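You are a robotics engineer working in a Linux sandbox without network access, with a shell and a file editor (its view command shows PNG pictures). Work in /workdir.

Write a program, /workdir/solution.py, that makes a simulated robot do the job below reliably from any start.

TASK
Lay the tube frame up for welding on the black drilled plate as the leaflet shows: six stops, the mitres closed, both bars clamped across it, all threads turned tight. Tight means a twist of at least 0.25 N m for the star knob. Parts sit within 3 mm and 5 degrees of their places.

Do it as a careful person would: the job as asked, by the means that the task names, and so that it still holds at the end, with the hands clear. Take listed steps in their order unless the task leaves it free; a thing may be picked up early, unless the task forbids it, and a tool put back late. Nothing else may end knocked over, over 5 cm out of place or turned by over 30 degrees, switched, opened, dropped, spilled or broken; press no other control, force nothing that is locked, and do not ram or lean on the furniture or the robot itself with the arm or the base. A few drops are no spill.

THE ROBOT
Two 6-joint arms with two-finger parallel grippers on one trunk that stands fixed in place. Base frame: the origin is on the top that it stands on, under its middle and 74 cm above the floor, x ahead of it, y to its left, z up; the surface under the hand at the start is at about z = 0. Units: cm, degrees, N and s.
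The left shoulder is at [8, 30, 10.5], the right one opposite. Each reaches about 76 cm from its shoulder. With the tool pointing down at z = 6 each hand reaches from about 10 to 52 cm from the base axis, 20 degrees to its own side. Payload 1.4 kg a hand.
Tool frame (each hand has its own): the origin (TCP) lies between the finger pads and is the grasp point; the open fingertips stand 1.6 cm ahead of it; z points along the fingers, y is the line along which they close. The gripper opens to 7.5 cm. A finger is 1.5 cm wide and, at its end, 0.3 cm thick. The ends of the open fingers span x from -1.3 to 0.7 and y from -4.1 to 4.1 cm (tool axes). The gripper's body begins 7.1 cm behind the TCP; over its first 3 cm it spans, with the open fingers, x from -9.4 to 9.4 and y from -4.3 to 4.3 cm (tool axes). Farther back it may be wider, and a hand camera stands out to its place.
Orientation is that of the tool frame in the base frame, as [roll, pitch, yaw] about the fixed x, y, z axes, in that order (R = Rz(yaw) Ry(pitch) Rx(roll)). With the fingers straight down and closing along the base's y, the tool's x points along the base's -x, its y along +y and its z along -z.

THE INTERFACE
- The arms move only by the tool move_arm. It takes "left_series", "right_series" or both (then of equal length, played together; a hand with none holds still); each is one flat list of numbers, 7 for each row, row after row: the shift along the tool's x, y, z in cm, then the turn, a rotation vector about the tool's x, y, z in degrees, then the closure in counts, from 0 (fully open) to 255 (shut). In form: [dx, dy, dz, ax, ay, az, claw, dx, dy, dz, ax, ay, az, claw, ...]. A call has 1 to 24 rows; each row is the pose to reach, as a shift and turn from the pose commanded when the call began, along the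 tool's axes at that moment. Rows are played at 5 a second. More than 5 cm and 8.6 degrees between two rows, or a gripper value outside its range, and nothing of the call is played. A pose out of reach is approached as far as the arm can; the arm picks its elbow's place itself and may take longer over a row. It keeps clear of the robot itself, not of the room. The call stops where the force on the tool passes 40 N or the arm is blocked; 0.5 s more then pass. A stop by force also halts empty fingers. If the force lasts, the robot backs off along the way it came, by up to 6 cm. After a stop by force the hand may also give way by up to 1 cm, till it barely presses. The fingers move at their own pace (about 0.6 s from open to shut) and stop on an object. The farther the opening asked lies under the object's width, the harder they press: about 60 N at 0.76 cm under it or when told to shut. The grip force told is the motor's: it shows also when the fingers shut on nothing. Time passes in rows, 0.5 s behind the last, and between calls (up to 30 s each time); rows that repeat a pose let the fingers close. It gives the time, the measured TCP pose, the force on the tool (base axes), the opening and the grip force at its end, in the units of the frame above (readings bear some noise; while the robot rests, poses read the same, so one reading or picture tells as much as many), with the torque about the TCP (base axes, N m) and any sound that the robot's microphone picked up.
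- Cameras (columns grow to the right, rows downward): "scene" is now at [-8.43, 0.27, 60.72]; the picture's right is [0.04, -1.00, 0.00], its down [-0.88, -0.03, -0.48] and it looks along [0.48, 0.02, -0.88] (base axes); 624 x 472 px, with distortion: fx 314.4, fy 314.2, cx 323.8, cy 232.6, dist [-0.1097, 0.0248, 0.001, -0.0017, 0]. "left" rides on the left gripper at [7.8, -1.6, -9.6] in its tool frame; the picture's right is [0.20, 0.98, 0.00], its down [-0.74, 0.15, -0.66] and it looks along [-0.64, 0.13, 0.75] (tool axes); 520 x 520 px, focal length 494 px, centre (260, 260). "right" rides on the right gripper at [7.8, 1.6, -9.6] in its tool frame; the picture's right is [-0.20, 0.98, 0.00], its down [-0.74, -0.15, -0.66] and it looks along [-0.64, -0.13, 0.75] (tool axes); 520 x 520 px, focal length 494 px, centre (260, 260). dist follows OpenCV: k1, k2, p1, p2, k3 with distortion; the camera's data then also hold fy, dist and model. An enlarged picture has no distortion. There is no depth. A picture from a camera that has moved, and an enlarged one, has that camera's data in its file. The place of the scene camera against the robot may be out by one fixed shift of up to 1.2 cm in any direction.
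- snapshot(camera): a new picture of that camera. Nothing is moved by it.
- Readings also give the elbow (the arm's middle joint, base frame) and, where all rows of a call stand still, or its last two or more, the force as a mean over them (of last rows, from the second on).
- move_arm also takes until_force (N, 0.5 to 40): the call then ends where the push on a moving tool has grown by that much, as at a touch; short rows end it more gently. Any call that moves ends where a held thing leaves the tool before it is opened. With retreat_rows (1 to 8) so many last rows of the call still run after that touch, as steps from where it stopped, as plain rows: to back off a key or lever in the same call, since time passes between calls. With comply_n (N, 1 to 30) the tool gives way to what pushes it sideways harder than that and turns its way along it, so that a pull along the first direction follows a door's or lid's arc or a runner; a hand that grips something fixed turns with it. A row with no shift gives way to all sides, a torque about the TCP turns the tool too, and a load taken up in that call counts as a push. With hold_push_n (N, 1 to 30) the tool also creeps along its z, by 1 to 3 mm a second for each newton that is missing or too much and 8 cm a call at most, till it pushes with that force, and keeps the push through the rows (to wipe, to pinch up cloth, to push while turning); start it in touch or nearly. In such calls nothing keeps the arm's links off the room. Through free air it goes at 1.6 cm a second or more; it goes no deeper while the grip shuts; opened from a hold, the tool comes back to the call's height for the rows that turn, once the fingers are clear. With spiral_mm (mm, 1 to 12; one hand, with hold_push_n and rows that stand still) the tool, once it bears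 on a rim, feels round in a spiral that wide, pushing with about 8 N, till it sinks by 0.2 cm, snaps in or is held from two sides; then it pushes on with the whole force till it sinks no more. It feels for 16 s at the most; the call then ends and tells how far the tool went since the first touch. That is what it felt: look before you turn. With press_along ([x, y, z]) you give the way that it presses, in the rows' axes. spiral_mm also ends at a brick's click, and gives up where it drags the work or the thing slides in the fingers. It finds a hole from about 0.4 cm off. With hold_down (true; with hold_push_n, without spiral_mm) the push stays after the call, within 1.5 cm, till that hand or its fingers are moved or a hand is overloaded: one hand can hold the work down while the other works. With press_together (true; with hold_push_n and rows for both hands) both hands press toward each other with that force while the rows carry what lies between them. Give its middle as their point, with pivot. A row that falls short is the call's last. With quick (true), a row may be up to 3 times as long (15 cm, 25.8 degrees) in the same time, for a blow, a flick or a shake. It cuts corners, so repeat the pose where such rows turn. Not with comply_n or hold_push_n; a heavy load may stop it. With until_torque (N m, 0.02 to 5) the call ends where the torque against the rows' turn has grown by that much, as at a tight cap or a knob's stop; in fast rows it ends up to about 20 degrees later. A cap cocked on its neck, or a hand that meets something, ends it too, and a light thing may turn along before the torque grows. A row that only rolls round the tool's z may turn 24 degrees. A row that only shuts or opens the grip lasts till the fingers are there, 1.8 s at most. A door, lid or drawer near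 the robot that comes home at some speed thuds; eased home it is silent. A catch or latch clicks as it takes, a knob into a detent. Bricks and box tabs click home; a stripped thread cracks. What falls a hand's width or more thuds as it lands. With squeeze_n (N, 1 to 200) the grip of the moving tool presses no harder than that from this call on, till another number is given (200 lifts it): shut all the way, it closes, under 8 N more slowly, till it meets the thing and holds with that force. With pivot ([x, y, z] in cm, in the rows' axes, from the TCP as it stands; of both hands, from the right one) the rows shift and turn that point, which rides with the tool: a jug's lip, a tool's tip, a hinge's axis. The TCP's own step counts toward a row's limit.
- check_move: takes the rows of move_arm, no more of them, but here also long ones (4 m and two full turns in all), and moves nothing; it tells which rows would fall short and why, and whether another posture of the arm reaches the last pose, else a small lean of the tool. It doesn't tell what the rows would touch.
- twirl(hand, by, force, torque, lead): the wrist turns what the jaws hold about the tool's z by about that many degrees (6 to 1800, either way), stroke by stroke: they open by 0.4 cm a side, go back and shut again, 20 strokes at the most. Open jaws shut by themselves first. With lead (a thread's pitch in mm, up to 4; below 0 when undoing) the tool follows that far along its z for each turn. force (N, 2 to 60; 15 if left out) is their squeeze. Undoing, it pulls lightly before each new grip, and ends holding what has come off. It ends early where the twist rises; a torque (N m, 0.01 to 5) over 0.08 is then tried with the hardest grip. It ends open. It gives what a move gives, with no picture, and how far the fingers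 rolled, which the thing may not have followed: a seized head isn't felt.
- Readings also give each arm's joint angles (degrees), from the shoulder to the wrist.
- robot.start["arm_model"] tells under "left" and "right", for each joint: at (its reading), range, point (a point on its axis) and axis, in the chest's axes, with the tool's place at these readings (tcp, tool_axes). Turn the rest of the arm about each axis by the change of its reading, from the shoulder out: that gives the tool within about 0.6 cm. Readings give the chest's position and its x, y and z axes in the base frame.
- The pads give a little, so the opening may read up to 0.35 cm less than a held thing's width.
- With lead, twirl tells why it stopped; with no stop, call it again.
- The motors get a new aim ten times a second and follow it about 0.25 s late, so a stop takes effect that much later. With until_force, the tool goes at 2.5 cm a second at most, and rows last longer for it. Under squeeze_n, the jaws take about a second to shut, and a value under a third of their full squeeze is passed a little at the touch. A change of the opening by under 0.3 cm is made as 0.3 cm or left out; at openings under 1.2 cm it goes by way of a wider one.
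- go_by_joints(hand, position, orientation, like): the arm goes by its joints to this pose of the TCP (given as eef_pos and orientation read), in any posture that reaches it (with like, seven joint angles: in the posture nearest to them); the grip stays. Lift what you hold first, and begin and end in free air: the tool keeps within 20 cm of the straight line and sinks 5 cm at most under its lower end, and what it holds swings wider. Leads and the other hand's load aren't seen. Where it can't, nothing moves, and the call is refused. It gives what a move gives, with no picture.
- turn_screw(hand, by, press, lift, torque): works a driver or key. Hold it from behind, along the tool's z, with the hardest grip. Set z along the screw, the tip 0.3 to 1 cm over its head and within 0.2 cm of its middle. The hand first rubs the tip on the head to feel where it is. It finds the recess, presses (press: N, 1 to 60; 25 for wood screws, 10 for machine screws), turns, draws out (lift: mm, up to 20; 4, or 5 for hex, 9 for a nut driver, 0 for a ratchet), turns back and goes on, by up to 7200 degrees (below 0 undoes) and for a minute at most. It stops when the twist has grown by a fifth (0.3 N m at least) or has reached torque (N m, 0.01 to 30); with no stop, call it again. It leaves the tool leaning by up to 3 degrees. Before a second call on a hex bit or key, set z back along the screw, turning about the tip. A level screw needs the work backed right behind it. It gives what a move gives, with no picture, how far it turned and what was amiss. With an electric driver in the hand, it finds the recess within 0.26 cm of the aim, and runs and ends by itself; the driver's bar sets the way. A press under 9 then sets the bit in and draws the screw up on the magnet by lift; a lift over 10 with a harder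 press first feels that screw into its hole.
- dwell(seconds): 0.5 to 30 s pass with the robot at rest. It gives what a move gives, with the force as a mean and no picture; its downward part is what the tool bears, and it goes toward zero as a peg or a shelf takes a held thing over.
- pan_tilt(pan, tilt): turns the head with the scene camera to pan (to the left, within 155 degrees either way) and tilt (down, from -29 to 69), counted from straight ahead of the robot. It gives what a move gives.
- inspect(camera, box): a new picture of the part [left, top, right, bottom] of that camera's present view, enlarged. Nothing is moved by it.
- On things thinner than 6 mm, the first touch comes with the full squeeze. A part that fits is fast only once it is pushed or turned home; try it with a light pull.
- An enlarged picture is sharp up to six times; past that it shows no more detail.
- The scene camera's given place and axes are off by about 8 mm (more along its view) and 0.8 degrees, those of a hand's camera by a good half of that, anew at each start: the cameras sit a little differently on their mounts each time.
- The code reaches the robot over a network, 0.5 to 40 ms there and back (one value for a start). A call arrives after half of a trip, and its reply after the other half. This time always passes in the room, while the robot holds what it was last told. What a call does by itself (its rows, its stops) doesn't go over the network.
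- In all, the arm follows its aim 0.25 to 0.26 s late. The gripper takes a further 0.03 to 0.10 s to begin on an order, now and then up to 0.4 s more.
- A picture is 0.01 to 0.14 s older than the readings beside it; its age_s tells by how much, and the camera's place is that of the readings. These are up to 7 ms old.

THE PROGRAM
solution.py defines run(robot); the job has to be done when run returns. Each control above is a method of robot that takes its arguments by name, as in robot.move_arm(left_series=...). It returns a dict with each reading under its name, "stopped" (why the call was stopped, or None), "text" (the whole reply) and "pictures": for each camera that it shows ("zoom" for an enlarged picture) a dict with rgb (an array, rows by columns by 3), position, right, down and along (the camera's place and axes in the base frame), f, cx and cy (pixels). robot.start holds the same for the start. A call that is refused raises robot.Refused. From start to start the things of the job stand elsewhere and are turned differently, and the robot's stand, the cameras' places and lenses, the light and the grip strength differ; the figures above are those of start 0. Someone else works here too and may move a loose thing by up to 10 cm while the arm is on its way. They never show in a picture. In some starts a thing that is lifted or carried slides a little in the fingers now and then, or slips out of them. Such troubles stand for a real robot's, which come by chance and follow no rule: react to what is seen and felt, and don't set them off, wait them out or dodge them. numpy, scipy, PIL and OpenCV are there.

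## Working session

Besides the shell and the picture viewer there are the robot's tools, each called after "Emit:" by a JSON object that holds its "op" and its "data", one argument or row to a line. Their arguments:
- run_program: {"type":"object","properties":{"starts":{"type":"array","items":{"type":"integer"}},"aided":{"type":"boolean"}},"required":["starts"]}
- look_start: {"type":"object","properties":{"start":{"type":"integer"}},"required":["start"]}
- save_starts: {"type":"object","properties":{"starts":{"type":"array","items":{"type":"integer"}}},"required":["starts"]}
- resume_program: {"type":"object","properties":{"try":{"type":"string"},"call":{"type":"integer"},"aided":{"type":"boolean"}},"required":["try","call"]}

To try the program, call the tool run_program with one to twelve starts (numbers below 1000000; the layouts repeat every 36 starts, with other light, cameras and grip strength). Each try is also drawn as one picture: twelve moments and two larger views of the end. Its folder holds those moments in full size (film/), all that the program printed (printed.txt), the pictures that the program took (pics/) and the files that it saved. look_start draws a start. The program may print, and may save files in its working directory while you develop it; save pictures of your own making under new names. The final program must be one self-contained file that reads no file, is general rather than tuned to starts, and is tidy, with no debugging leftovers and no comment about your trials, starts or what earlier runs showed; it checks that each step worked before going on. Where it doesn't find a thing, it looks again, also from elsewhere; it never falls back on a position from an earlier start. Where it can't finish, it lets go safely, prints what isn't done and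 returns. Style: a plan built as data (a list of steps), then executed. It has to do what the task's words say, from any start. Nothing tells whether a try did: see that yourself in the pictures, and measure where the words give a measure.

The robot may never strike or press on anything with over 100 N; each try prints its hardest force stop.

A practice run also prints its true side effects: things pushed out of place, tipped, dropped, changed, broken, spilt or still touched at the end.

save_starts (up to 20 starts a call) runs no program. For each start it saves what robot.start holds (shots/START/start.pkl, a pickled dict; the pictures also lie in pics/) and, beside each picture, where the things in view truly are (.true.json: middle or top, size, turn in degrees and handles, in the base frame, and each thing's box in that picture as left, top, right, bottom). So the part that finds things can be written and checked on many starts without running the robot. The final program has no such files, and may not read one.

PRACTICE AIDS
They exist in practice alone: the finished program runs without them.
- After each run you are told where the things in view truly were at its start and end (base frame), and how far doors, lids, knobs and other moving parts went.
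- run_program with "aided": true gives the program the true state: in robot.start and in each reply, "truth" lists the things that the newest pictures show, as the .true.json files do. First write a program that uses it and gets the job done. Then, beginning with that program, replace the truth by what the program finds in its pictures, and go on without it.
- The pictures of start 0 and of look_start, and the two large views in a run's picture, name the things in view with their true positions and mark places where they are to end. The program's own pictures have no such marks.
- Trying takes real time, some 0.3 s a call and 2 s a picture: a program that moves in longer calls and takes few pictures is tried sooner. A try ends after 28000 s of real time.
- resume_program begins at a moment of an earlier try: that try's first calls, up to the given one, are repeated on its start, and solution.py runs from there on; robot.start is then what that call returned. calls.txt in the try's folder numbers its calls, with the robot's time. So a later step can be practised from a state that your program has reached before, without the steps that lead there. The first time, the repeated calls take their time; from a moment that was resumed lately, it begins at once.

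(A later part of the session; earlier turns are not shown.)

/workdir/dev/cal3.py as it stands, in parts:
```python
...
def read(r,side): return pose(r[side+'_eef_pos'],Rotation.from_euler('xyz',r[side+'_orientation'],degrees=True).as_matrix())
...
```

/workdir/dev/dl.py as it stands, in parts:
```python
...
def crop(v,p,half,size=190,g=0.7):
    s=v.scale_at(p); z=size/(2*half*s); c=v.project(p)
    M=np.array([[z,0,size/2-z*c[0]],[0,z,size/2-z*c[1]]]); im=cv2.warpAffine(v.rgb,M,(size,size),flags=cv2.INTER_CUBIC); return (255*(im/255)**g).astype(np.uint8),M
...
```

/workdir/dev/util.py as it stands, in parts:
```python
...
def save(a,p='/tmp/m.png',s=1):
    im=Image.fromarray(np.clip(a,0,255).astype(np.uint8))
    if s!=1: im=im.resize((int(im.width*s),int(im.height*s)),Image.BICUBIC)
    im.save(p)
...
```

View /tmp/m316.png

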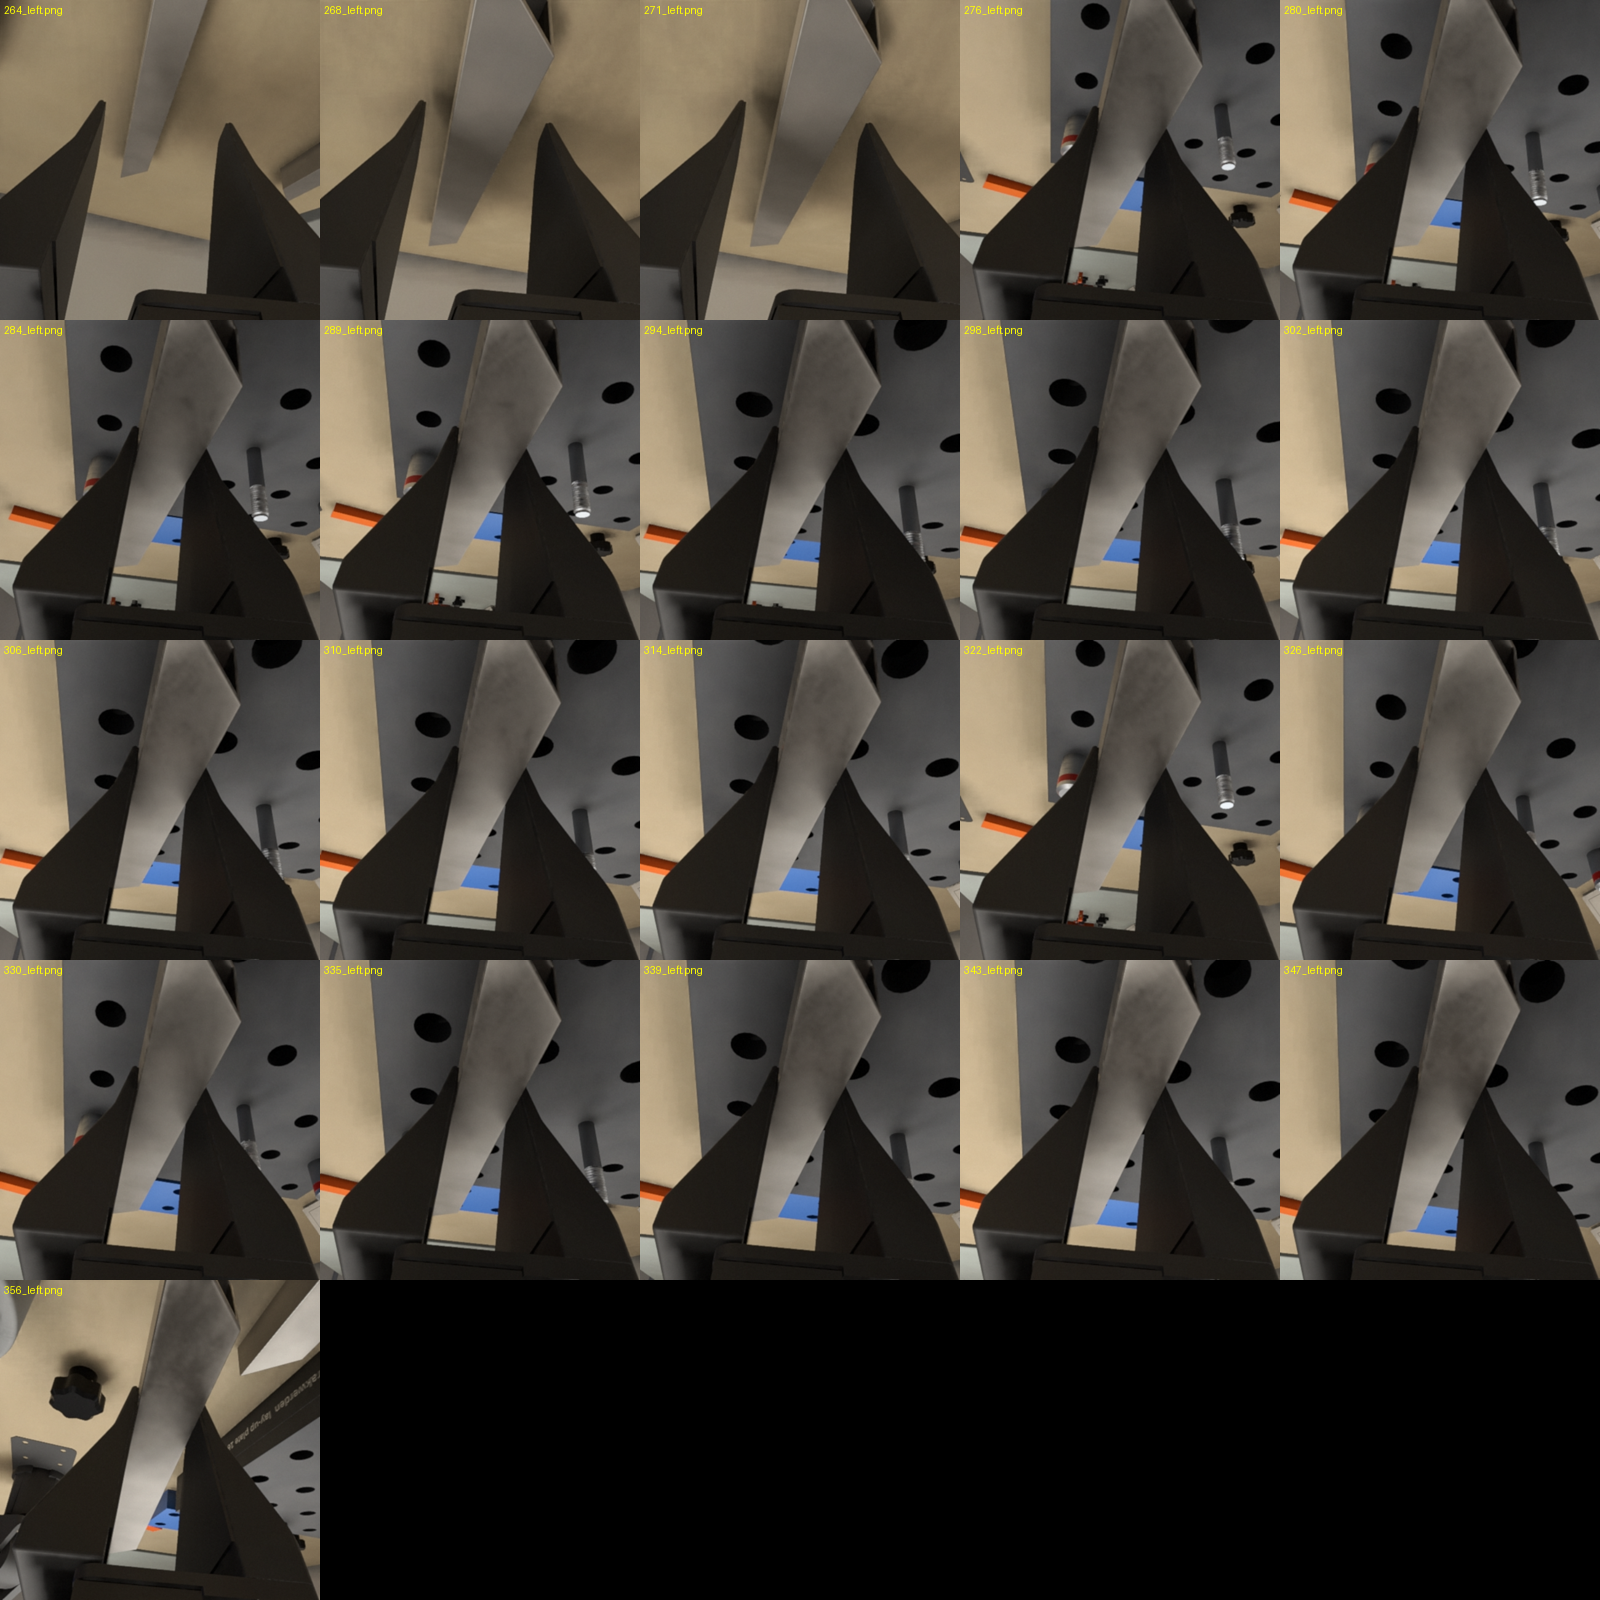

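```bash
cd /workdir; grep -n -i -E "trace|debug|pickle|open\(|imwrite|truth|TODO|trial|start [0-9]|earlier run|sleep" solution.py | head; grep -n "^import\|^from" solution.py; python3 -m pyflakes solution.py 2>&1 | head; python3 - <<'E'
import ast,re,collections
src=open('solution.py').read(); t=ast.parse(src)
names=[]
for n in ast.walk(t):
    if isinstance(n,(ast.FunctionDef,ast.ClassDef)): names.append(n.name)
for n in t.body:
    if isinstance(n,ast.Assign):
        for x in ast.walk(n.targets[0]):
            if isinstance(x,ast.Name): names.append(x.id)
words=collections.Counter(re.findall(r'\w+',src))
print('unused:',[n for n in names if words[n]<2 and not n.startswith('__')])
print('longest line',max(map(len,src.splitlines())))
E
sed -n 1,30p solution.py; tail -n 265 solution.py
```

```text
793:        trial, found = Part(part.kind, nudge_about(pivot, step) @ part.frame), []
795:            points, pixels, normals, _ = visible_edges(trial, view)
797:                offset, good = find_edges(view.shade, pixels, normals, max(2.0, reach * view.scale_at(trial.middle)), 0, 0.01)
936:    trial = slide_part(part, view, window) if window else part
939:    return fit_part(trial, [view], (0.4, 0.4, rise, tip, tip, spin), pose(trial.middle))
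1097:        trials = [Part(beam.kind, nudge_about(pivot, np.array([0, step, 0, 0, 0, yaw])) @ beam.frame)
1099:        beams = beams + [fit_part(trial, [view], STRAY_SPREAD, pose(trial.middle), (0.2, 0.12, 0.08)) for trial in trials]
1109:    trials = [judge(slide_part(trial, view, 1.6), [view])
1110:              for part in rests(kind, rotations, anchor_of(kind), point, eye, relief) for trial in spins_of(face_up(part))]
1111:    level = {(round(trial.middle[2]), *np.rint(trial.frame[:3, 1]), round(trial.frame[2, 2])): trial
7:import math
8:import re
9:from contextlib import suppress
10:from dataclasses import dataclass, replace
11:from functools import cached_property, lru_cache, partial, reduce
12:from itertools import product
14:import cv2
15:import numpy as np
16:from scipy.optimize import linear_sum_assignment
17:from scipy.sparse.csgraph import dijkstra
18:from scipy.spatial import ConvexHull
19:from scipy.spatial.transform import Rotation
python3.13: No module named pyflakes
unused: []
longest line 132
"""Lays a mitred tube frame up for welding on the drilled plate: six stops, four tubes, two bars, two star knobs.

The scene camera finds the plate by its holes, and the parts by their colours and edges. Each arm learns its errors by
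looking at the holes. Every part is then gripped, looked at in the hand, felt into its place and checked there. After a
setback the bench is looked over anew and the plan, which stands at the end of this file, goes on from the first open step.
"""
import math
import re
from contextlib import suppress
from dataclasses import dataclass, replace
from functools import cached_property, lru_cache, partial, reduce
from itertools import product

import cv2
import numpy as np
from scipy.optimize import linear_sum_assignment
from scipy.sparse.csgraph import dijkstra
from scipy.spatial import ConvexHull
from scipy.spatial.transform import Rotation

# ---------------------------------------------------------------- geometry

X, Y, Z = np.eye(3)


def norm(vector):
    return float(np.linalg.norm(vector))


def unit(vector):
            break
        stiff = not stiff and not arm.follow(path[1:], until_torque=WINDING_TORQUE)
        arm.set_fingers(WINDING_OPENING, 2)
        arm.follow(path[:np.abs(path - arm.q).sum(1).argmin() + 1:3][::-1], quick=True)
    arm.relax()
    arm.set_fingers(WINDING_OPENING)
    rise(arm, 6.0, 0.7)
    if number not in bench.tight:
        bench.loose.append(bench.placed.pop((KNOB, number)))
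        raise Setback("the star knob turns without getting tight")
    knob.frame = SLOTS[KNOB][number]


# ---------------------------------------------------------------- the steps

MOST_SETBACKS = 30
TROUBLES = (Setback, ValueError, LookupError)  # the last two: a fit or a choice for which there was nothing to go on
CLOSED_GAP = 0.12


def seen_from_head(bench, key):
    """The part in a slot as enlarged scene pictures show it now."""
    part = bench.placed.get(key, Part(key[0], SLOTS[key[0]][key[1]]))
    views = head_views(bench, part)
    found = measure(part, SLOTS[key[0]][key[1]], views)
    return found


def covered(bench, kind):
    """Whether a part lies on top of those of this kind."""
    return kind.oblong and any(other is KNOB or other is BAR and kind is not BAR for other, _ in bench.placed)


def survey(bench):
    """With both arms out of the way, checks what has been placed and finds all that lies loose."""
    bench.use(None)
    view = bench.head.panorama()
    bench.head.register(view, FINE_DOUBT)
    for key in [key for key in bench.placed if key[0] is not KNOB or key[1] not in bench.tight]:
        found = seen_from_head(bench, key)
        if is_seated(found, SLOTS[key[0]][key[1]]):
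            bench.placed[key] = found
        elif found.seen > 0.3 and not covered(bench, key[0]):
            del bench.placed[key]
    bench.take_stock(view)
    for part in [part for part in bench.loose if part.kind in SLOTS]:
        for number, slot in enumerate(SLOTS[part.kind]):
            if is_seated(part, slot):
                bench.loose.remove(part)
                bench.placed[part.kind, number] = part
    for kind in [kind for kind in SLOTS if open_slots(bench, kind)][:bench.disturbed]:
        for number, slot in open_slots(bench, kind).items():
            found = kind in bench.missing() and seen_from_head(bench, (kind, number))
            if found and is_seated(found, slot) and found.support > 0.85 and found.colour > 0.85 and found.seen > 0.3:
                bench.placed[kind, number] = found


def calibrate(bench, side):
    bench.calibrate(bench.arms[side])


def lay_all(bench, kind):
    """Brings every part of a kind into a slot, by way of a spot between where one grip cannot do it."""
    for attempt in range(4 * KIT[kind] + 20):
        if all((kind, number) in bench.placed for number in range(KIT[kind])):
            return
        if bench.is_stuck() and attempt > 2:
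            break
        lost = attempt == 0 and bench.disturbed and kind in bench.missing()
        if not bench.carry and (lost or all(bench.doubts(part) for part in bench.loose if part.kind is kind)):
            bench.search([kind])
        carry = plan_carry(bench, kind) or plan_clearing(bench, kind)
        if not carry:
            bench.disturbed = True
            drag_out(bench, kind)
            survey(bench)
            continue
        if not bench.carry:
            try:
                grip(bench, carry)
            except Barred:
                continue
            rise(carry.arm, 6.0)
        deliver(bench, carry)
        if carry.part.kind is not PIN and carry.slot[2, 2] < 0.99:
            bench.disturbed = True
            survey(bench)
    raise Setback(f"a {kind.name} does not get to its place")


def true_up(bench, kind, setter, within):
    """Sets right each beam whose miss along, across or in heading is beyond these; says whether there was one."""
    touched = False
    for number, slot in 2 * list(enumerate(SLOTS[kind])):
        if not covered(bench, kind) and (np.abs(offset_from(bench.placed[kind, number], slot)[[0, 1, 5]]) > within).any():
            arm, touched = regrip(bench, kind, number), True
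            setter(bench, arm, slot, aim_at(bench, arm, slot))
            leave_in(bench, arm, number)
    return touched


def mitre_gap(bench, slot, end):
    """Width of the dark line in the mitre at one end of a short tube's slot."""
    corner = slot @ flat_pose(7.45 * end, 0, 2.5, -45 if end > 0 else 45)
    view = bench.head.zoom(corner[:3, 3], 4)
    profile = np.median(sample(view.grey, view.project(apply(corner, level_grid((-1, -0.8), (1, 0.8), 0, 50)))), 0)
    steel = min(np.median(profile[:15]), np.median(profile[-15:]))
    return ramp(1 - profile / steel, 0.1, 0.5).sum() / 50


def between_mitres(bench, part, behind, ahead):
    """A short tube shifted along itself to where it leaves these gaps to the long tubes, which hide its ends."""
    tubes = solids_of(other for other in bench.placed.values() if other.kind is LONG_TUBE)
    first, second = distance_to(tubes, apply(part.frame, [(7.45 * end, 0, 1.25) for end in (-1, 1)]))
    return Part(part.kind, part.frame @ pose(X * (behind - ahead - first + second) / math.sqrt(2)), part.support)


def close_mitres(bench):
    """Slides each short tube toward whichever of its mitres gapes, as far as its place allows; says whether any did."""
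    touched = False
    for number, slot in enumerate(SLOTS[SHORT_TUBE]):
        bench.use(None)
        behind, ahead = (mitre_gap(bench, slot, end) for end in (-1, 1))
        bench.placed[SHORT_TUBE, number] = between_mitres(bench, seen_from_head(bench, (SHORT_TUBE, number)), behind, ahead)
        now = offset_from(bench.placed[SHORT_TUBE, number], slot)[:2]
        wanted = now + np.array([ahead - behind, ahead + behind]) / math.sqrt(2) + (0, 0.03)
        wanted *= min(1.0, 0.24 / norm(wanted))
        if max(behind, ahead) > CLOSED_GAP and norm(wanted - now) > 0.07 or norm(now) > 0.29:
            arm, touched = regrip(bench, SHORT_TUBE, number), True
            work_in(arm, slot, off(slot, *wanted) @ aim_at(bench, arm, slot))
            leave_in(bench, arm, number)
    return touched


def close_frame(bench):
    """Closes the mitres, by turns with setting right a long tube that the short ones have pushed along."""
    for attempt in range(0 if covered(bench, SHORT_TUBE) else 4):
        bench.use(None)
        for number, slot in enumerate(SLOTS[LONG_TUBE]):
            found = seen_from_head(bench, (LONG_TUBE, number))
            if is_seated(found, slot):
                bench.placed[LONG_TUBE, number] = found
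        if not true_up(bench, LONG_TUBE, true_long_tube, (0.21, 0.28, 1.5)) and attempt > 1 or not close_mitres(bench):
            return


def tighten_all(bench):
    for number in range(KIT[KNOB]):
        if number not in bench.tight:
            tighten(bench, number)


def check_work(bench):
    """With the hands clear, looks at every placed part once more; gives up on one that is off its place and clamped."""
    bench.use(None)
    for kind, number in bench.placed:
        found, slot = seen_from_head(bench, (kind, number)), SLOTS[kind][number]
        offset = offset_from(found, slot)
        if found.seen > 0.3 and not is_seated(found, slot) and not covered(bench, kind) and not bench.tight:
            raise Setback(f"a {kind.name} has left its place")
        if found.seen > 0.3 and (found.support < 0.45 or norm(offset[:3]) > 0.4 or norm(offset[3:]) > 5) and bench.tight:
            print(f"Not done: {kind.name} {number + 1} seems to be off its place.")


# ---------------------------------------------------------------- the plan


@dataclass
class Step:
    aim: str
    action: callable
    arguments: tuple = ()


PLAN = [
    Step("look over the bench", survey),
    Step("learn the left arm's errors", calibrate, ("left",)),
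    Step("learn the right arm's errors", calibrate, ("right",)),
    Step("find what the head does not see", Bench.search, ([*KIT, BLOCK],)),
    Step("set the six stops", lay_all, (PIN,)),
    Step("lay the long tubes", lay_all, (LONG_TUBE,)),
    Step("true up the long tubes", true_up, (LONG_TUBE, true_long_tube, (0.14, 0.25, 1.2))),
    Step("lay the short tubes", lay_all, (SHORT_TUBE,)),
    Step("close the mitres", close_frame),
    Step("check the frame", check_work),
    Step("lay the bars across", lay_all, (BAR,)),
    Step("square the bars", true_up, (BAR, true_bar, (0.3, 0.3, 2.5))),
    Step("start the star knobs", lay_all, (KNOB,)),
    Step("tighten the star knobs", tighten_all),
    Step("check the work", check_work),
]


def first_open(bench, reached):
    """The step to go on with: an earlier one, if a part that it placed has left its slot or may have been pushed."""
    for index, step in enumerate(PLAN[:reached + 1]):
        if step.action is lay_all and sum(kind in step.arguments for kind, _ in bench.placed) < KIT[step.arguments[0]]:
            return index - (PLAN[index - 1].action is true_up and not bench.carry)
    return reached


def free_hands(bench):
    """Takes the strain off both arms, opens fingers that hold nothing and lifts the hands off the work."""
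    for arm in bench.arms.values():
        arm.relax()
        if arm.held and not holds(arm, arm.held):
            arm.held = bench.carry = None
        if not arm.held and arm.claw == 255:
            arm.set_fingers(min(arm.opening + 1.5, FULL_OPENING))
        if arm.tool[2, 3] < 13:
            get_clear(arm, 5.0)


def recover(bench):
    """After a setback: looks round anew, unless a part is still well held."""
    bench.disturbed = True
    free_hands(bench)
    if bench.carry:
        bench.carry.setbacks += 1
    else:
        survey(bench)


def stand_down(bench):
    """Puts by whatever is still held, on the spot if nothing else will do, and parks the arms."""
    for _ in range(3):
        try:
            free_hands(bench)
            if bench.carry:
                carry = bench.carry
                picks = {carry.arm: pick_reach(bench, carry.arm, carry.part)}
                relay = carry.setbacks < 4 and plan_relay(bench, carry.part, picks, {(carry.arm, 0): picks[carry.arm]})
                carry.setbacks = 4
                deliver(bench, relay) if relay else set_down(bench, carry.arm)
            return bench.use(None)
        except (*TROUBLES, bench.robot.Refused) as trouble:
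            print(f"While letting go: {trouble}")


def execute(bench, index=0):
    """Works through the plan; gives the steps that are left undone."""
    setbacks, troubled = 0, False
    while index < len(PLAN) and setbacks < MOST_SETBACKS and not (bench.is_stuck() and troubled):
        try:
            if troubled:
                recover(bench)
                index, troubled = first_open(bench, index), False
            PLAN[index].action(bench, *PLAN[index].arguments)
            index += 1
        except (*TROUBLES, bench.robot.Refused) as trouble:
            print(f"While trying to {PLAN[index].aim}: {trouble}")
            setbacks, troubled = setbacks + 1, True
    return PLAN[index:]


def run(robot):
    try:
        bench = Bench(robot)
    except Setback as trouble:
        print(f"Nothing is done: {trouble}.")
        return
    undone = execute(bench)
    stand_down(bench)
    for step in undone:
        print(f"Not done: {step.aim}.")
```

Emit:
{"op": "run_program", "data": {
  "starts": [324,329,331,334,340,341,343,351,357,358]
}}

```text
start 324: the program ran to its end; ended at 1323 s after 752 calls; force stops 0; side effects: none; picture: runs/057_start324/film.png
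truly, at the start (base frame, cm): stop pin middle [38.0, -14.8, 2.7], turned -18.0 degrees; stop pin middle [37.7, -27.5, 2.7], turned 29.0 degrees; stop pin middle [10.0, 5.7, 2.7], turned 88.0 degrees; stop pin middle [50.9, -36.3, 2.7], turned 85.0 degrees; stop pin middle [44.1, -15.7, 2.7], turned 89.0 degrees; stop pin middle [24.1, -26.5, 2.7], turned 148.0 degrees; long mitred tube middle [28.3, 29.7, 1.3], turned 6.0 degrees; long mitred tube middle [35.4, 36.6, 1.3], turned 4.0 degrees; short mitred tube middle [26.8, 42.9, 1.3], turned -4.0 degrees; short mitred tube middle [36.9, 48.9, 1.3], turned -175.0 degrees; orange clamp bar middle [8.0, -14.3, 0.7], turned -132.0 degrees; orange clamp bar middle [20.6, -36.7, 0.7], turned -94.0 degrees; star knob middle [56.4, -20.0, 1.5], turned 64.0 degrees; frame leaflet middle [55.9, 11.0, 13.3], turned -84.0 degrees
truly, at the end (base frame, cm): stop pin middle [29.5, 21.0, 5.0], turned -24.0 degrees; stop pin middle [39.5, -4.0, 5.0], turned 143.0 degrees; stop pin middle [39.5, 16.0, 5.0], turned -16.0 degrees; stop pin middle [19.5, -4.0, 5.0], turned 146.0 degrees; stop pin middle [19.5, 16.0, 5.0], turned 124.0 degrees; stop pin middle [29.5, -9.0, 5.0], turned -33.0 degrees; long mitred tube middle [37.1, 5.9, 5.8], turned 90.0 degrees; long mitred tube middle [21.9, 5.9, 5.8], turned -90.0 degrees; short mitred tube middle [29.5, -6.4, 5.8], turned 0.0 degrees; short mitred tube middle [29.4, 18.3, 5.8], turned 180.0 degrees; orange clamp bar middle [29.5, 1.0, 7.7], turned 90.0 degrees; orange clamp bar middle [29.5, 11.0, 7.7], turned 90.0 degrees; star knob middle [29.5, 1.0, 9.9], turned -150.0 degrees; star knob middle [29.5, 11.0, 9.9], turned 81.0 degrees

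start 329: the program ran to its end; ended at 1606 s after 895 calls; force stops 0; side effects: none; picture: runs/057_start329/film.png
truly, at the start (base frame, cm): stop pin middle [48.3, -20.2, 2.7], turned -86.0 degrees; stop pin middle [47.8, -37.7, 2.7], turned 180.0 degrees; stop pin middle [28.7, -44.1, 2.7], turned 88.0 degrees; stop pin middle [57.2, -34.9, 2.7], turned -115.0 degrees; stop pin middle [38.2, -28.4, 2.7], turned -77.0 degrees; stop pin middle [38.1, -48.6, 2.7], turned 88.0 degrees; long mitred tube middle [34.8, 13.3, 1.3], turned -172.0 degrees; long mitred tube middle [36.4, 20.0, 1.3], turned -1.0 degrees; short mitred tube middle [28.8, 28.5, 1.3], turned -4.0 degrees; short mitred tube middle [23.4, 37.9, 1.3], turned 27.0 degrees; orange clamp bar middle [14.7, -42.9, 0.7], turned 73.0 degrees; orange clamp bar middle [25.9, -54.2, 0.7], turned -116.0 degrees; star knob middle [45.2, -58.7, 1.5], turned 128.0 degrees; star knob middle [46.1, -31.7, 1.5], turned -42.0 degrees; frame leaflet middle [62.8, -8.1, 13.3], turned -89.0 degrees
truly, at the end (base frame, cm): stop pin middle [34.5, 6.0, 5.0], turned -101.0 degrees; stop pin middle [24.5, -19.0, 5.0], turned -56.0 degrees; stop pin middle [44.5, 1.0, 5.0], turned 122.0 degrees; stop pin middle [24.5, 1.0, 5.0], turned -146.0 degrees; stop pin middle [44.5, -19.0, 5.0], turned 132.0 degrees; stop pin middle [34.5, -24.0, 5.0], turned -139.0 degrees; long mitred tube middle [42.1, -8.9, 5.8], turned 90.0 degrees; long mitred tube middle [26.9, -8.9, 5.8], turned -90.0 degrees; short mitred tube middle [34.5, 3.4, 5.8], turned -180.0 degrees; short mitred tube middle [34.4, -21.4, 5.8], turned 1.0 degrees; orange clamp bar middle [34.4, -14.0, 7.7], turned 90.0 degrees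; orange clamp bar middle [34.4, -4.0, 7.7], turned -90.0 degrees; star knob middle [34.5, -14.0, 9.9], turned 146.0 degrees; star knob middle [34.5, -4.0, 9.9], turned 144.0 degrees

start 331: the program ran to its end; ended at 1524 s after 806 calls; force stops 0; side effects: none; picture: runs/057_start331/film.png
truly, at the start (base frame, cm): stop pin middle [48.9, 4.3, 2.7], turned 129.0 degrees; stop pin middle [40.4, -7.9, 2.7], turned -20.0 degrees; stop pin middle [50.2, -19.3, 2.7], turned -60.0 degrees; stop pin middle [48.2, -5.9, 2.7], turned 160.0 degrees; stop pin middle [14.5, 0.9, 2.7], turned -153.0 degrees; stop pin middle [61.1, -22.2, 2.7], turned -174.0 degrees; long mitred tube middle [40.5, 36.2, 1.3], turned 3.0 degrees; long mitred tube middle [39.1, 41.7, 1.3], turned 3.0 degrees; orange clamp bar middle [44.6, -39.1, 0.7], turned -86.0 degrees; orange clamp bar middle [22.0, -31.9, 0.7], turned 93.0 degrees; star knob middle [42.0, -23.6, 1.5], turned -173.0 degrees; star knob middle [5.9, -14.1, 1.5], turned 9.0 degrees; frame leaflet middle [66.4, 4.7, 13.3], turned -93.0 degrees
truly, at the end (base frame, cm): stop pin middle [34.5, 26.0, 5.0], turned 41.0 degrees; stop pin middle [44.5, 21.0, 5.0], turned -6.0 degrees; stop pin middle [24.5, 1.0, 5.0], turned 11.0 degrees; stop pin middle [34.5, -4.0, 5.0], turned -110.0 degrees; stop pin middle [24.5, 21.0, 5.0], turned -145.0 degrees; stop pin middle [44.5, 1.0, 5.0], turned -133.0 degrees; long mitred tube middle [26.9, 11.0, 5.8], turned -90.0 degrees; long mitred tube middle [42.1, 10.9, 5.8], turned 90.0 degrees; short mitred tube middle [34.4, -1.3, 5.8], turned 0.0 degrees; short mitred tube middle [34.4, 23.3, 5.8], turned 180.0 degrees; orange clamp bar middle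 [34.4, 6.1, 7.7], turned -90.0 degrees; orange clamp bar middle [34.5, 16.0, 7.7], turned -90.0 degrees; star knob middle [34.5, 16.0, 9.9], turned 5.0 degrees; star knob middle [34.5, 6.0, 9.9], turned 48.0 degrees

start 334: the program ran to its end; ended at 1360 s after 730 calls; force stops 0; side effects: none; picture: runs/057_start334/film.png
truly, at the start (base frame, cm): stop pin middle [13.0, -15.8, 2.7], turned 66.0 degrees; stop pin middle [14.3, 12.4, 2.7], turned -74.0 degrees; stop pin middle [36.2, -29.4, 2.7], turned 82.0 degrees; stop pin middle [48.4, -5.6, 2.7], turned -3.0 degrees; stop pin middle [17.4, 3.9, 2.7], turned -136.0 degrees; stop pin middle [40.7, -9.3, 2.7], turned 46.0 degrees; long mitred tube middle [25.7, 35.2, 1.3], turned 5.0 degrees; long mitred tube middle [43.4, 41.8, 1.3], turned 3.0 degrees; orange clamp bar middle [36.0, -23.4, 0.7], turned -83.0 degrees; orange clamp bar middle [32.9, -43.7, 0.7], turned -57.0 degrees; star knob middle [50.9, -18.6, 1.5], turned 117.0 degrees; star knob middle [15.1, -7.8, 1.5], turned -7.0 degrees; frame leaflet middle [64.1, 11.0, 13.3], turned -89.0 degrees
truly, at the end (base frame, cm): stop pin middle [34.5, -4.0, 5.0], turned 169.0 degrees; stop pin middle [24.5, 21.0, 5.0], turned -11.0 degrees; stop pin middle [24.5, 1.0, 5.0], turned -146.0 degrees; stop pin middle [44.5, 1.0, 5.0], turned 86.0 degrees; stop pin middle [44.5, 21.0, 5.0], turned -91.0 degrees; stop pin middle [34.5, 26.0, 5.0], turned 83.0 degrees; long mitred tube middle [42.1, 10.9, 5.8], turned 90.0 degrees; long mitred tube middle [26.9, 10.9, 5.8], turned -90.0 degrees; short mitred tube middle [34.5, 23.2, 5.8], turned -180.0 degrees; short mitred tube middle [34.5, -1.3, 5.8], turned 0.0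 degrees; orange clamp bar middle [34.4, 6.1, 7.7], turned -90.0 degrees; orange clamp bar middle [34.6, 16.1, 7.7], turned 90.0 degrees; star knob middle [34.5, 16.0, 9.9], turned 69.0 degrees; star knob middle [34.5, 6.0, 9.9], turned 91.0 degrees

start 340: the program ran to its end; ended at 1778 s after 1041 calls; force stops 0; side effects: none; picture: runs/057_start340/film.png
truly, at the start (base frame, cm): stop pin middle [46.6, -48.2, 2.7], turned -77.0 degrees; stop pin middle [13.6, -33.0, 2.7], turned 53.0 degrees; stop pin middle [65.6, -37.4, 2.7], turned -11.0 degrees; stop pin middle [26.9, -28.0, 2.7], turned 165.0 degrees; stop pin middle [50.0, -24.5, 2.7], turned -173.0 degrees; stop pin middle [18.2, -6.2, 2.7], turned -172.0 degrees; long mitred tube middle [40.4, 16.1, 1.3], turned 2.0 degrees; long mitred tube middle [31.2, 21.0, 1.3], turned 1.0 degrees; short mitred tube middle [39.7, 26.9, 1.3], turned -5.0 degrees; short mitred tube middle [42.9, 38.1, 1.3], turned 138.0 degrees; orange clamp bar middle [17.5, -43.7, 0.7], turned 83.0 degrees; orange clamp bar middle [35.6, -61.5, 0.7], turned -169.0 degrees; star knob middle [15.4, -18.4, 1.5], turned 75.0 degrees; star knob middle [42.8, -30.7, 1.5], turned 92.0 degrees
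truly, at the end (base frame, cm): stop pin middle [24.5, -19.0, 5.0], turned 34.0 degrees; stop pin middle [44.5, -19.0, 5.0], turned 175.0 degrees; stop pin middle [24.5, 1.0, 5.0], turned -13.0 degrees; stop pin middle [34.5, -24.0, 5.0], turned 1.0 degrees; stop pin middle [44.5, 1.0, 5.0], turned -158.0 degrees; stop pin middle [34.5, 6.0, 5.0], turned -98.0 degrees; long mitred tube middle [26.9, -8.9, 5.8], turned -90.0 degrees; long mitred tube middle [42.0, -9.0, 5.8], turned 90.0 degrees; short mitred tube middle [34.4, -21.3, 5.8], turned 0.0 degrees; short mitred tube middle [34.5, 3.4, 5.8], turned -180.0 degrees; orange clamp bar middle [34.4, -14.0, 7.7], turned 90.0 degrees; orange clamp bar middle [34.4, -3.9, 7.7], turned -90.0 degrees; star knob middle [34.5, -4.0, 9.9], turned 80.0 degrees; star knob middle [34.5, -14.0, 9.9], turned -91.0 degrees
While trying to set the six stops: a stop pin is not where it was
While trying to set the six stops: a stop pin is not where it was
While trying to lay the long tubes: the fingers do not get round the long tube

start 341: the program ran to its end; ended at 1369 s after 750 calls; force stops 0; side effects: none; picture: runs/057_start341/film.png
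truly, at the start (base frame, cm): stop pin middle [42.9, -38.1, 1.2], turned -84.0 degrees; stop pin middle [15.4, -8.7, 2.7], turned 60.0 degrees; stop pin middle [18.3, -21.5, 2.7], turned 23.0 degrees; stop pin middle [31.7, -38.7, 2.7], turned -106.0 degrees; stop pin middle [48.3, -34.8, 2.7], turned -155.0 degrees; stop pin middle [44.4, -45.4, 2.7], turned -119.0 degrees; long mitred tube middle [30.0, 3.9, 1.3], turned -171.0 degrees; long mitred tube middle [37.2, 11.9, 1.3], turned 3.0 degrees; short mitred tube middle [35.1, 18.8, 1.3], turned 5.0 degrees; short mitred tube middle [42.0, 30.5, 1.3], turned -4.0 degrees; orange clamp bar middle [5.4, -44.5, 0.7], turned -96.0 degrees; orange clamp bar middle [11.8, -60.9, 0.7], turned -152.0 degrees; star knob middle [25.6, -38.5, 1.5], turned -107.0 degrees; frame leaflet middle [64.3, -23.8, 13.3], turned -96.0 degrees
truly, at the end (base frame, cm): stop pin middle [44.5, -9.0, 5.0], turned 109.0 degrees; stop pin middle [34.5, -4.0, 5.0], turned -101.0 degrees; stop pin middle [34.5, -34.0, 5.0], turned 121.0 degrees; stop pin middle [44.5, -29.0, 5.0], turned 89.0 degrees; stop pin middle [24.5, -9.0, 5.0], turned -142.0 degrees; stop pin middle [24.5, -29.0, 5.0], turned -55.0 degrees; long mitred tube middle [26.9, -19.0, 5.8], turned -90.0 degrees; long mitred tube middle [42.1, -19.0, 5.8], turned 90.0 degrees; short mitred tube middle [34.3, -31.4, 5.8], turned 1.0 degrees; short mitred tube middle [34.5, -6.7, 5.8], turned 180.0 degrees; orange clamp bar middle [34.4, -24.0, 7.7], turned -90.0 degrees; orange clamp bar middle [34.6, -13.9, 7.7], turned -90.0 degrees; star knob middle [34.5, -14.0, 9.9], turned 1.0 degrees; star knob middle [34.5, -24.0, 9.9], turned -128.0 degrees

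start 343: the program ran to its end; ended at 1810 s after 968 calls; force stops 1, the hardest at 40 N; side effects: none; picture: runs/057_start343/film.png
truly, at the start (base frame, cm): stop pin middle [58.6, -45.2, 2.7], turned 126.0 degrees; stop pin middle [14.1, -20.1, 2.7], turned 83.0 degrees; stop pin middle [16.4, -25.0, 2.7], turned 61.0 degrees; stop pin middle [63.6, -33.3, 2.7], turned 97.0 degrees; stop pin middle [15.3, -29.9, 2.7], turned -140.0 degrees; stop pin middle [55.2, -29.1, 2.7], turned 58.0 degrees; long mitred tube middle [11.5, -1.1, 1.3], turned -80.0 degrees; long mitred tube middle [37.0, 20.2, 1.3], turned -167.0 degrees; short mitred tube middle [37.0, 27.6, 1.3], turned 2.0 degrees; short mitred tube middle [46.3, 41.1, 1.3], turned -172.0 degrees; orange clamp bar middle [39.4, -48.8, 0.7], turned -96.0 degrees; orange clamp bar middle [16.3, -45.4, 0.7], turned -157.0 degrees; star knob middle [52.9, -36.0, 1.5], turned 95.0 degrees; star knob middle [25.9, -61.7, 1.5], turned 115.0 degrees; frame leaflet middle [64.9, 1.6, 13.3], turned -91.0 degrees
truly, at the end (base frame, cm): stop pin middle [24.5, -19.0, 5.0], turned -146.0 degrees; stop pin middle [44.5, -19.0, 5.0], turned -172.0 degrees; stop pin middle [34.5, 6.0, 5.0], turned 19.0 degrees; stop pin middle [34.5, -24.0, 5.0], turned -159.0 degrees; stop pin middle [44.5, 1.0, 5.0], turned 161.0 degrees; stop pin middle [24.5, 1.0, 5.0], turned 0.0 degrees; long mitred tube middle [26.9, -9.0, 5.8], turned -90.0 degrees; long mitred tube middle [42.1, -9.1, 5.8], turned 90.0 degrees; short mitred tube middle [34.5, -21.3, 5.8], turned 0.0 degrees; short mitred tube middle [34.5, 3.3, 5.8], turned 180.0 degrees; orange clamp bar middle [34.4, -3.9, 7.7], turned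 -90.0 degrees; orange clamp bar middle [34.6, -14.0, 7.7], turned -90.0 degrees; star knob middle [34.5, -14.0, 9.9], turned -79.0 degrees; star knob middle [34.5, -4.0, 9.9], turned -164.0 degrees
While trying to set the six stops: a stop pin is not where it was
While trying to set the six stops: a stop pin is not where it was
While trying to set the six stops: a stop pin is not where it was
While trying to set the six stops: the right arm was stopped: stopped in row 8 (right hand): the force on the tool passed its limit at 40 N (the readings are from after the stop); the commanded pose is now the measured one
While trying to set the six stops: a stop pin is not where it was
While trying to lay the bars across: a clamp bar is not where it was
While trying to lay the bars across: the right hand cannot get to a pose on its way
While trying to lay the bars across: the right hand cannot get to a pose on its way

start 351: the program ran to its end; ended at 1624 s after 955 calls; force stops 0; side effects: none; picture: runs/057_start351/film.png
truly, at the start (base frame, cm): stop pin middle [35.8, -59.1, 2.7], turned 16.0 degrees; stop pin middle [20.3, -34.5, 2.7], turned -73.0 degrees; stop pin middle [44.5, -47.7, 2.7], turned -34.0 degrees; stop pin middle [32.3, -65.7, 2.7], turned -133.0 degrees; stop pin middle [57.3, -48.0, 2.7], turned 3.0 degrees; stop pin middle [17.6, -44.0, 2.7], turned -124.0 degrees; long mitred tube middle [28.9, 3.4, 1.3], turned 16.0 degrees; long mitred tube middle [35.6, 11.5, 1.3], turned -1.0 degrees; short mitred tube middle [42.0, 18.5, 1.3], turned -1.0 degrees; short mitred tube middle [29.3, 27.9, 1.3], turned 32.0 degrees; orange clamp bar middle [32.1, -53.5, 0.7], turned -90.0 degrees; orange clamp bar middle [17.2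, -64.2, 0.7], turned 69.0 degrees; star knob middle [48.2, -60.4, 1.5], turned -33.0 degrees; star knob middle [13.2, -52.1, 1.5], turned 36.0 degrees
truly, at the end (base frame, cm): stop pin middle [24.5, -9.0, 5.0], turned 101.0 degrees; stop pin middle [44.5, -9.0, 5.0], turned -164.0 degrees; stop pin middle [34.5, -34.0, 5.0], turned 27.0 degrees; stop pin middle [24.5, -29.0, 5.0], turned 4.0 degrees; stop pin middle [44.5, -29.0, 5.0], turned 46.0 degrees; stop pin middle [34.5, -4.0, 5.0], turned 161.0 degrees; long mitred tube middle [26.9, -19.0, 5.8], turned -90.0 degrees; long mitred tube middle [42.1, -19.0, 5.8], turned 90.0 degrees; short mitred tube middle [34.5, -31.3, 5.8], turned 0.0 degrees; short mitred tube middle [34.5, -6.7, 5.8], turned 180.0 degrees; orange clamp bar middle [34.5, -14.0, 7.7], turned -90.0 degrees; orange clamp bar middle [34.4, -23.9, 7.7], turned 90.0 degrees; star knob middle [34.5, -14.0, 9.9], turned -111.0 degrees; star knob middle [34.5, -24.0, 9.9], turned -132.0 degrees
While trying to lay the short tubes: the left arm was stopped: stopped in row 6 (left hand): the held thing left the tool; the commanded pose is now the measured one
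While trying to lay the short tubes: the short tube does not go down between its stop and the mitres

start 357: the program ran to its end; ended at 1631 s after 914 calls; force stops 0; side effects: none; picture: runs/057_start357/film.png
truly, at the start (base frame, cm): stop pin middle [2.1, -16.6, 2.7], turned -102.0 degrees; stop pin middle [46.2, -24.8, 2.7], turned 2.0 degrees; stop pin middle [52.7, -21.6, 2.7], turned 1.0 degrees; stop pin middle [50.6, -12.0, 2.7], turned -43.0 degrees; stop pin middle [48.8, -40.2, 2.7], turned -40.0 degrees; stop pin middle [15.7, -20.4, 2.7], turned -166.0 degrees; long mitred tube middle [37.2, 25.6, 1.3], turned -2.0 degrees; long mitred tube middle [37.5, 32.0, 1.3], turned 1.0 degrees; short mitred tube middle [27.9, 39.1, 1.3], turned 12.0 degrees; short mitred tube middle [47.0, 48.7, 1.3], turned -67.0 degrees; orange clamp bar middle [31.5, -35.2, 0.7], turned -89.0 degrees; orange clamp bar middle [30.7, -47.6, 0.7], turned 161.0 degrees; star knob middle [44.4, -34.6, 1.5], turned 80.0 degrees; star knob middle [12.0, -13.6, 1.5], turned -122.0 degrees; frame leaflet middle [66.7, -1.6, 13.3], turned -88.0 degrees
truly, at the end (base frame, cm): stop pin middle [24.5, -9.0, 5.0], turned 56.0 degrees; stop pin middle [34.5, 16.0, 5.0], turned 10.0 degrees; stop pin middle [44.5, -9.0, 5.0], turned 77.0 degrees; stop pin middle [44.5, 11.0, 5.0], turned -102.0 degrees; stop pin middle [24.5, 11.0, 5.0], turned 11.0 degrees; stop pin middle [34.5, -14.0, 5.0], turned -33.0 degrees; long mitred tube middle [42.1, 1.0, 5.8], turned 90.0 degrees; long mitred tube middle [26.9, 0.9, 5.8], turned -90.0 degrees; short mitred tube middle [34.4, -11.3, 5.8], turned 1.0 degrees; short mitred tube middle [34.5, 13.2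, 5.8], turned -180.0 degrees; orange clamp bar middle [34.4, 6.1, 7.7], turned -90.0 degrees; orange clamp bar middle [34.5, -4.0, 7.7], turned -90.0 degrees; star knob middle [34.5, -4.0, 9.9], turned 111.0 degrees; star knob middle [34.5, 6.0, 9.9], turned -71.0 degrees
While trying to set the six stops: the stop pin is not seen to lie where it was put

start 358: the program ran to its end; ended at 1577 s after 949 calls; force stops 0; side effects: none; picture: runs/057_start358/film.png
truly, at the start (base frame, cm): stop pin middle [14.9, -75.4, 2.7], turned 24.0 degrees; stop pin middle [45.3, -56.9, 2.7], turned 8.0 degrees; stop pin middle [39.8, -50.5, 2.7], turned -68.0 degrees; stop pin middle [15.3, -65.2, 2.7], turned 130.0 degrees; stop pin middle [27.6, -76.1, 2.7], turned 20.0 degrees; stop pin middle [47.1, -70.2, 2.7], turned -179.0 degrees; long mitred tube middle [31.2, -6.7, 1.3], turned 7.0 degrees; long mitred tube middle [36.6, 1.5, 1.3], turned 1.0 degrees; short mitred tube middle [20.4, 12.9, 1.3], turned -177.0 degrees; short mitred tube middle [40.5, 13.7, 1.3], turned -13.0 degrees; orange clamp bar middle [29.9, -68.5, 0.7], turned 99.0 degrees; orange clamp bar middle [55.0, -54.5, 0.7], turned 35.0 degrees; star knob middle [38.5, -76.7, 1.5], turned -25.0 degrees; star knob middle [43.7, -62.5, 1.5], turned -68.0 degrees
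truly, at the end (base frame, cm): stop pin middle [24.5, -39.0, 5.0], turned 114.0 degrees; stop pin middle [24.5, -19.0, 5.0], turned 54.0 degrees; stop pin middle [44.5, -39.0, 5.0], turned -56.0 degrees; stop pin middle [34.5, -44.0, 5.0], turned -124.0 degrees; stop pin middle [34.5, -14.0, 5.0], turned 65.0 degrees; stop pin middle [44.5, -19.0, 5.0], turned 165.0 degrees; long mitred tube middle [26.9, -29.0, 5.8], turned -90.0 degrees; long mitred tube middle [42.1, -29.0, 5.8], turned 90.0 degrees; short mitred tube middle [34.5, -16.7, 5.8], turned -180.0 degrees; short mitred tube middle [34.5, -41.3, 5.8], turned 0.0 degrees; orange clamp bar middle [34.5, -34.0, 7.7], turned 90.0 degrees; orange clamp bar middle [34.4, -23.9, 7.7], turned 90.0 degrees; star knob middle [34.5, -24.0, 9.9], turned 90.0 degrees; star knob middle [34.5, -34.0, 9.9], turned 161.0 degrees
While trying to lay the long tubes: a long tube is not where it was
While trying to lay the short tubes: the short tube does not go down between its stop and the mitres
While trying to lay the short tubes: the short tube does not go down between its stop and the mitres
```

```bash
cd /workdir/runs; python3 - <<'E'
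from PIL import Image, ImageDraw
import glob,os
import numpy as np
ss=(324,329,331,334,340,341,343,351,357,358)
im=Image.new('RGB',(5*380,2*300))
for k,s in enumerate(ss):
    f=sorted(glob.glob(f'057_start{s}/film/*.png'))[-1]
    t=Image.open(f).convert('RGB'); a=np.asarray(t).astype(int)
    m=(a[...,0]>150)&(a[...,0]>1.7*a[...,1])&(a[...,1]>1.3*a[...,2])
    h,w=m.shape; m[:, :w//5]=0; m[:, -w//5:]=0; m[int(h*.7):]=0
    y,x=np.median(np.argwhere(m),0)
    r=w*0.16
    t=t.crop((int(x-r),int(y-r*.79),int(x+r),int(y+r*.79))).resize((380,300),Image.LANCZOS)
    ImageDraw.Draw(t).text((4,4),str(s),fill=(255,255,0)); im.paste(t,((k%5)*380,(k//5)*300))
im.save('/tmp/ends.png')
E
grep -n "def holds_twist" -A22 ../solution.py; grep -n "TORQUE\|TWIST" ../solution.py; awk '$2>190 && $2<760' 057_start343/calls.txt | awk '{printf "%s:%d:%s ", $1,$2,substr($4,1,2)} END{print ""}' | cut -c1-5000; cmp ../solution.py 057_start343/solution.py && cmp ../solution.py 056_start292/solution.py && echo identical
```

```text
2697:def holds_twist(arm, path):
2698-    """Turns on in small steps till the soft wrist trails by as much as the wanted twist bends it."""
2699-    for goal in [posture for pair in zip(path[:6], path[1:]) for posture in np.linspace(*pair, 4)[1:]]:
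2700-        arm.follow([goal])
2701-        twist = step_of(inverse(forward(arm.side, arm.posture)) @ forward(arm.side, goal))[5] / SOFTNESS[5]
2702-        if twist > TIGHT_TORQUE and arm.reply[arm.side + "_moment"][2] > TIGHT_TORQUE:
2703-            return True
2704-    return False
2705-
2706-
2707-def tighten(bench, number):
2708-    """Winds a started knob down, stroke by stroke, till it is tight."""
2709-    knob = bench.placed[KNOB, number]
2710-    strokes = {arm: winding_stroke(bench, arm, STUDS[number]) for arm in bench.arms.values()}
2711-    arm = max(strokes, key=lambda arm: (len(strokes[arm][1]), -norm(apply(bench.base, arm_foot(arm.side))[:2] - STUDS[number])))
2712-    (tool, path), stiff = strokes[arm], False
2713-    if len(path) < 5:
2714-        raise Setback("no hand has room to turn the star knob")
2715-    bench.use(arm)
2716-    arm.set_fingers(WINDING_OPENING)
2717-    hover(bench, arm, tool, (HOVER,))
2718-    bench.sight_plate(arm)
2719-    arm.stroke(shifted(tool, 2.0 * Z), Z, [tool])
2583:        arm.follow(path[1:], until_torque=WINDING_TORQUE)
2682:WINDING_TORQUE = 0.3
2683:TIGHT_TORQUE = 0.55
2702:        if twist > TIGHT_TORQUE and arm.reply[arm.side + "_moment"][2] > TIGHT_TORQUE:
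2727:        stiff = not stiff and not arm.follow(path[1:], until_torque=WINDING_TORQUE)
78:192:mo 79:192:sn 80:197:mo 81:197:sn 82:199:mo 83:199:sn 84:205:mo 85:205:sn 86:209:mo 87:209:sn 88:230:mo 89:234:mo 90:234:sn 91:235:go 92:236:mo 93:237:mo 94:238:mo 95:244:mo 96:245:mo 97:250:mo 98:250:in 99:250:in 100:250:in 101:250:in 102:250:in 103:250:in 104:250:in 105:250:in 106:250:in 107:250:in 108:250:in 109:250:in 110:282:mo 111:283:go 112:288:mo 113:288:go 114:294:mo 115:295:mo 116:295:sn 117:296:go 118:297:mo 119:298:mo 120:300:mo 121:305:mo 122:308:mo 123:311:mo 124:311:in 125:311:in 126:311:in 127:311:in 128:311:in 129:311:in 130:311:in 131:311:in 132:311:in 133:311:in 134:311:in 135:311:in 136:343:mo 137:344:go 138:349:mo 139:353:mo 140:354:sn 141:354:ch 142:355:mo 143:358:mo 144:358:sn 145:359:mo 146:363:mo 147:363:sn 148:364:mo 149:366:mo 150:370:mo 151:370:sn 152:373:mo 153:373:sn 154:376:mo 155:377:mo 156:378:mo 157:380:mo 158:382:mo 159:382:sn 160:400:mo 161:403:mo 162:403:sn 163:405:go 164:406:mo 165:407:mo 166:409:mo 167:411:mo 168:412:go 169:413:mo 170:413:go 171:414:mo 172:419:mo 173:423:mo 174:424:in 175:424:in 176:424:in 177:424:in 178:424:in 179:424:in 180:424:in 181:424:in 182:424:in 183:424:in 184:424:in 185:424:in 186:426:in 187:456:in 188:456:in 189:456:in 190:456:in 191:456:in 192:463:mo 193:467:mo 194:473:mo 195:473:sn 196:477:mo 197:477:sn 198:484:mo 199:484:sn 200:512:mo 201:513:mo 202:518:mo 203:519:mo 204:521:mo 205:522:go 206:528:mo 207:530:mo 208:533:mo 209:533:sn 210:533:ch 211:534:mo 212:538:mo 213:538:sn 214:540:mo 215:541:mo 216:545:mo 217:548:mo 218:548:sn 219:551:mo 220:551:sn 221:553:mo 222:553:sn 223:557:mo 224:558:mo 225:559:mo 226:561:mo 227:563:mo 228:563:sn 229:579:mo 230:584:mo 231:585:mo 232:585:sn 233:587:go 234:588:mo 235:589:mo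 236:591:mo 237:596:mo 238:598:mo 239:601:mo 240:601:in 241:601:in 242:601:in 243:601:in 244:601:in 245:602:in 246:602:in 247:602:in 248:602:in 249:602:in 250:602:in 251:602:in 252:604:in 253:604:in 254:636:mo 255:637:go 256:643:mo 257:643:go 258:645:mo 259:649:mo 260:649:sn 261:649:ch 262:650:mo 263:653:mo 264:653:sn 265:655:mo 266:658:mo 267:658:sn 268:659:mo 269:661:mo 270:665:mo 271:665:sn 272:668:mo 273:668:sn 274:670:mo 275:670:sn 276:674:mo 277:675:mo 278:676:mo 279:678:mo 280:680:mo 281:680:sn 282:697:mo 283:700:mo 284:700:sn 285:700:ch 286:701:mo 287:704:mo 288:704:sn 289:706:mo 290:707:mo 291:709:mo 292:712:mo 293:712:sn 294:714:mo 295:715:sn 296:718:mo 297:719:mo 298:720:mo 299:722:mo 300:724:mo 301:724:sn 302:735:mo 303:740:mo 304:740:sn 305:740:ch 306:741:mo 307:744:mo 308:744:sn 309:745:mo 310:747:mo 311:750:mo 312:751:mo 313:751:sn 314:754:mo 315:754:sn 316:757:mo 
identical
```

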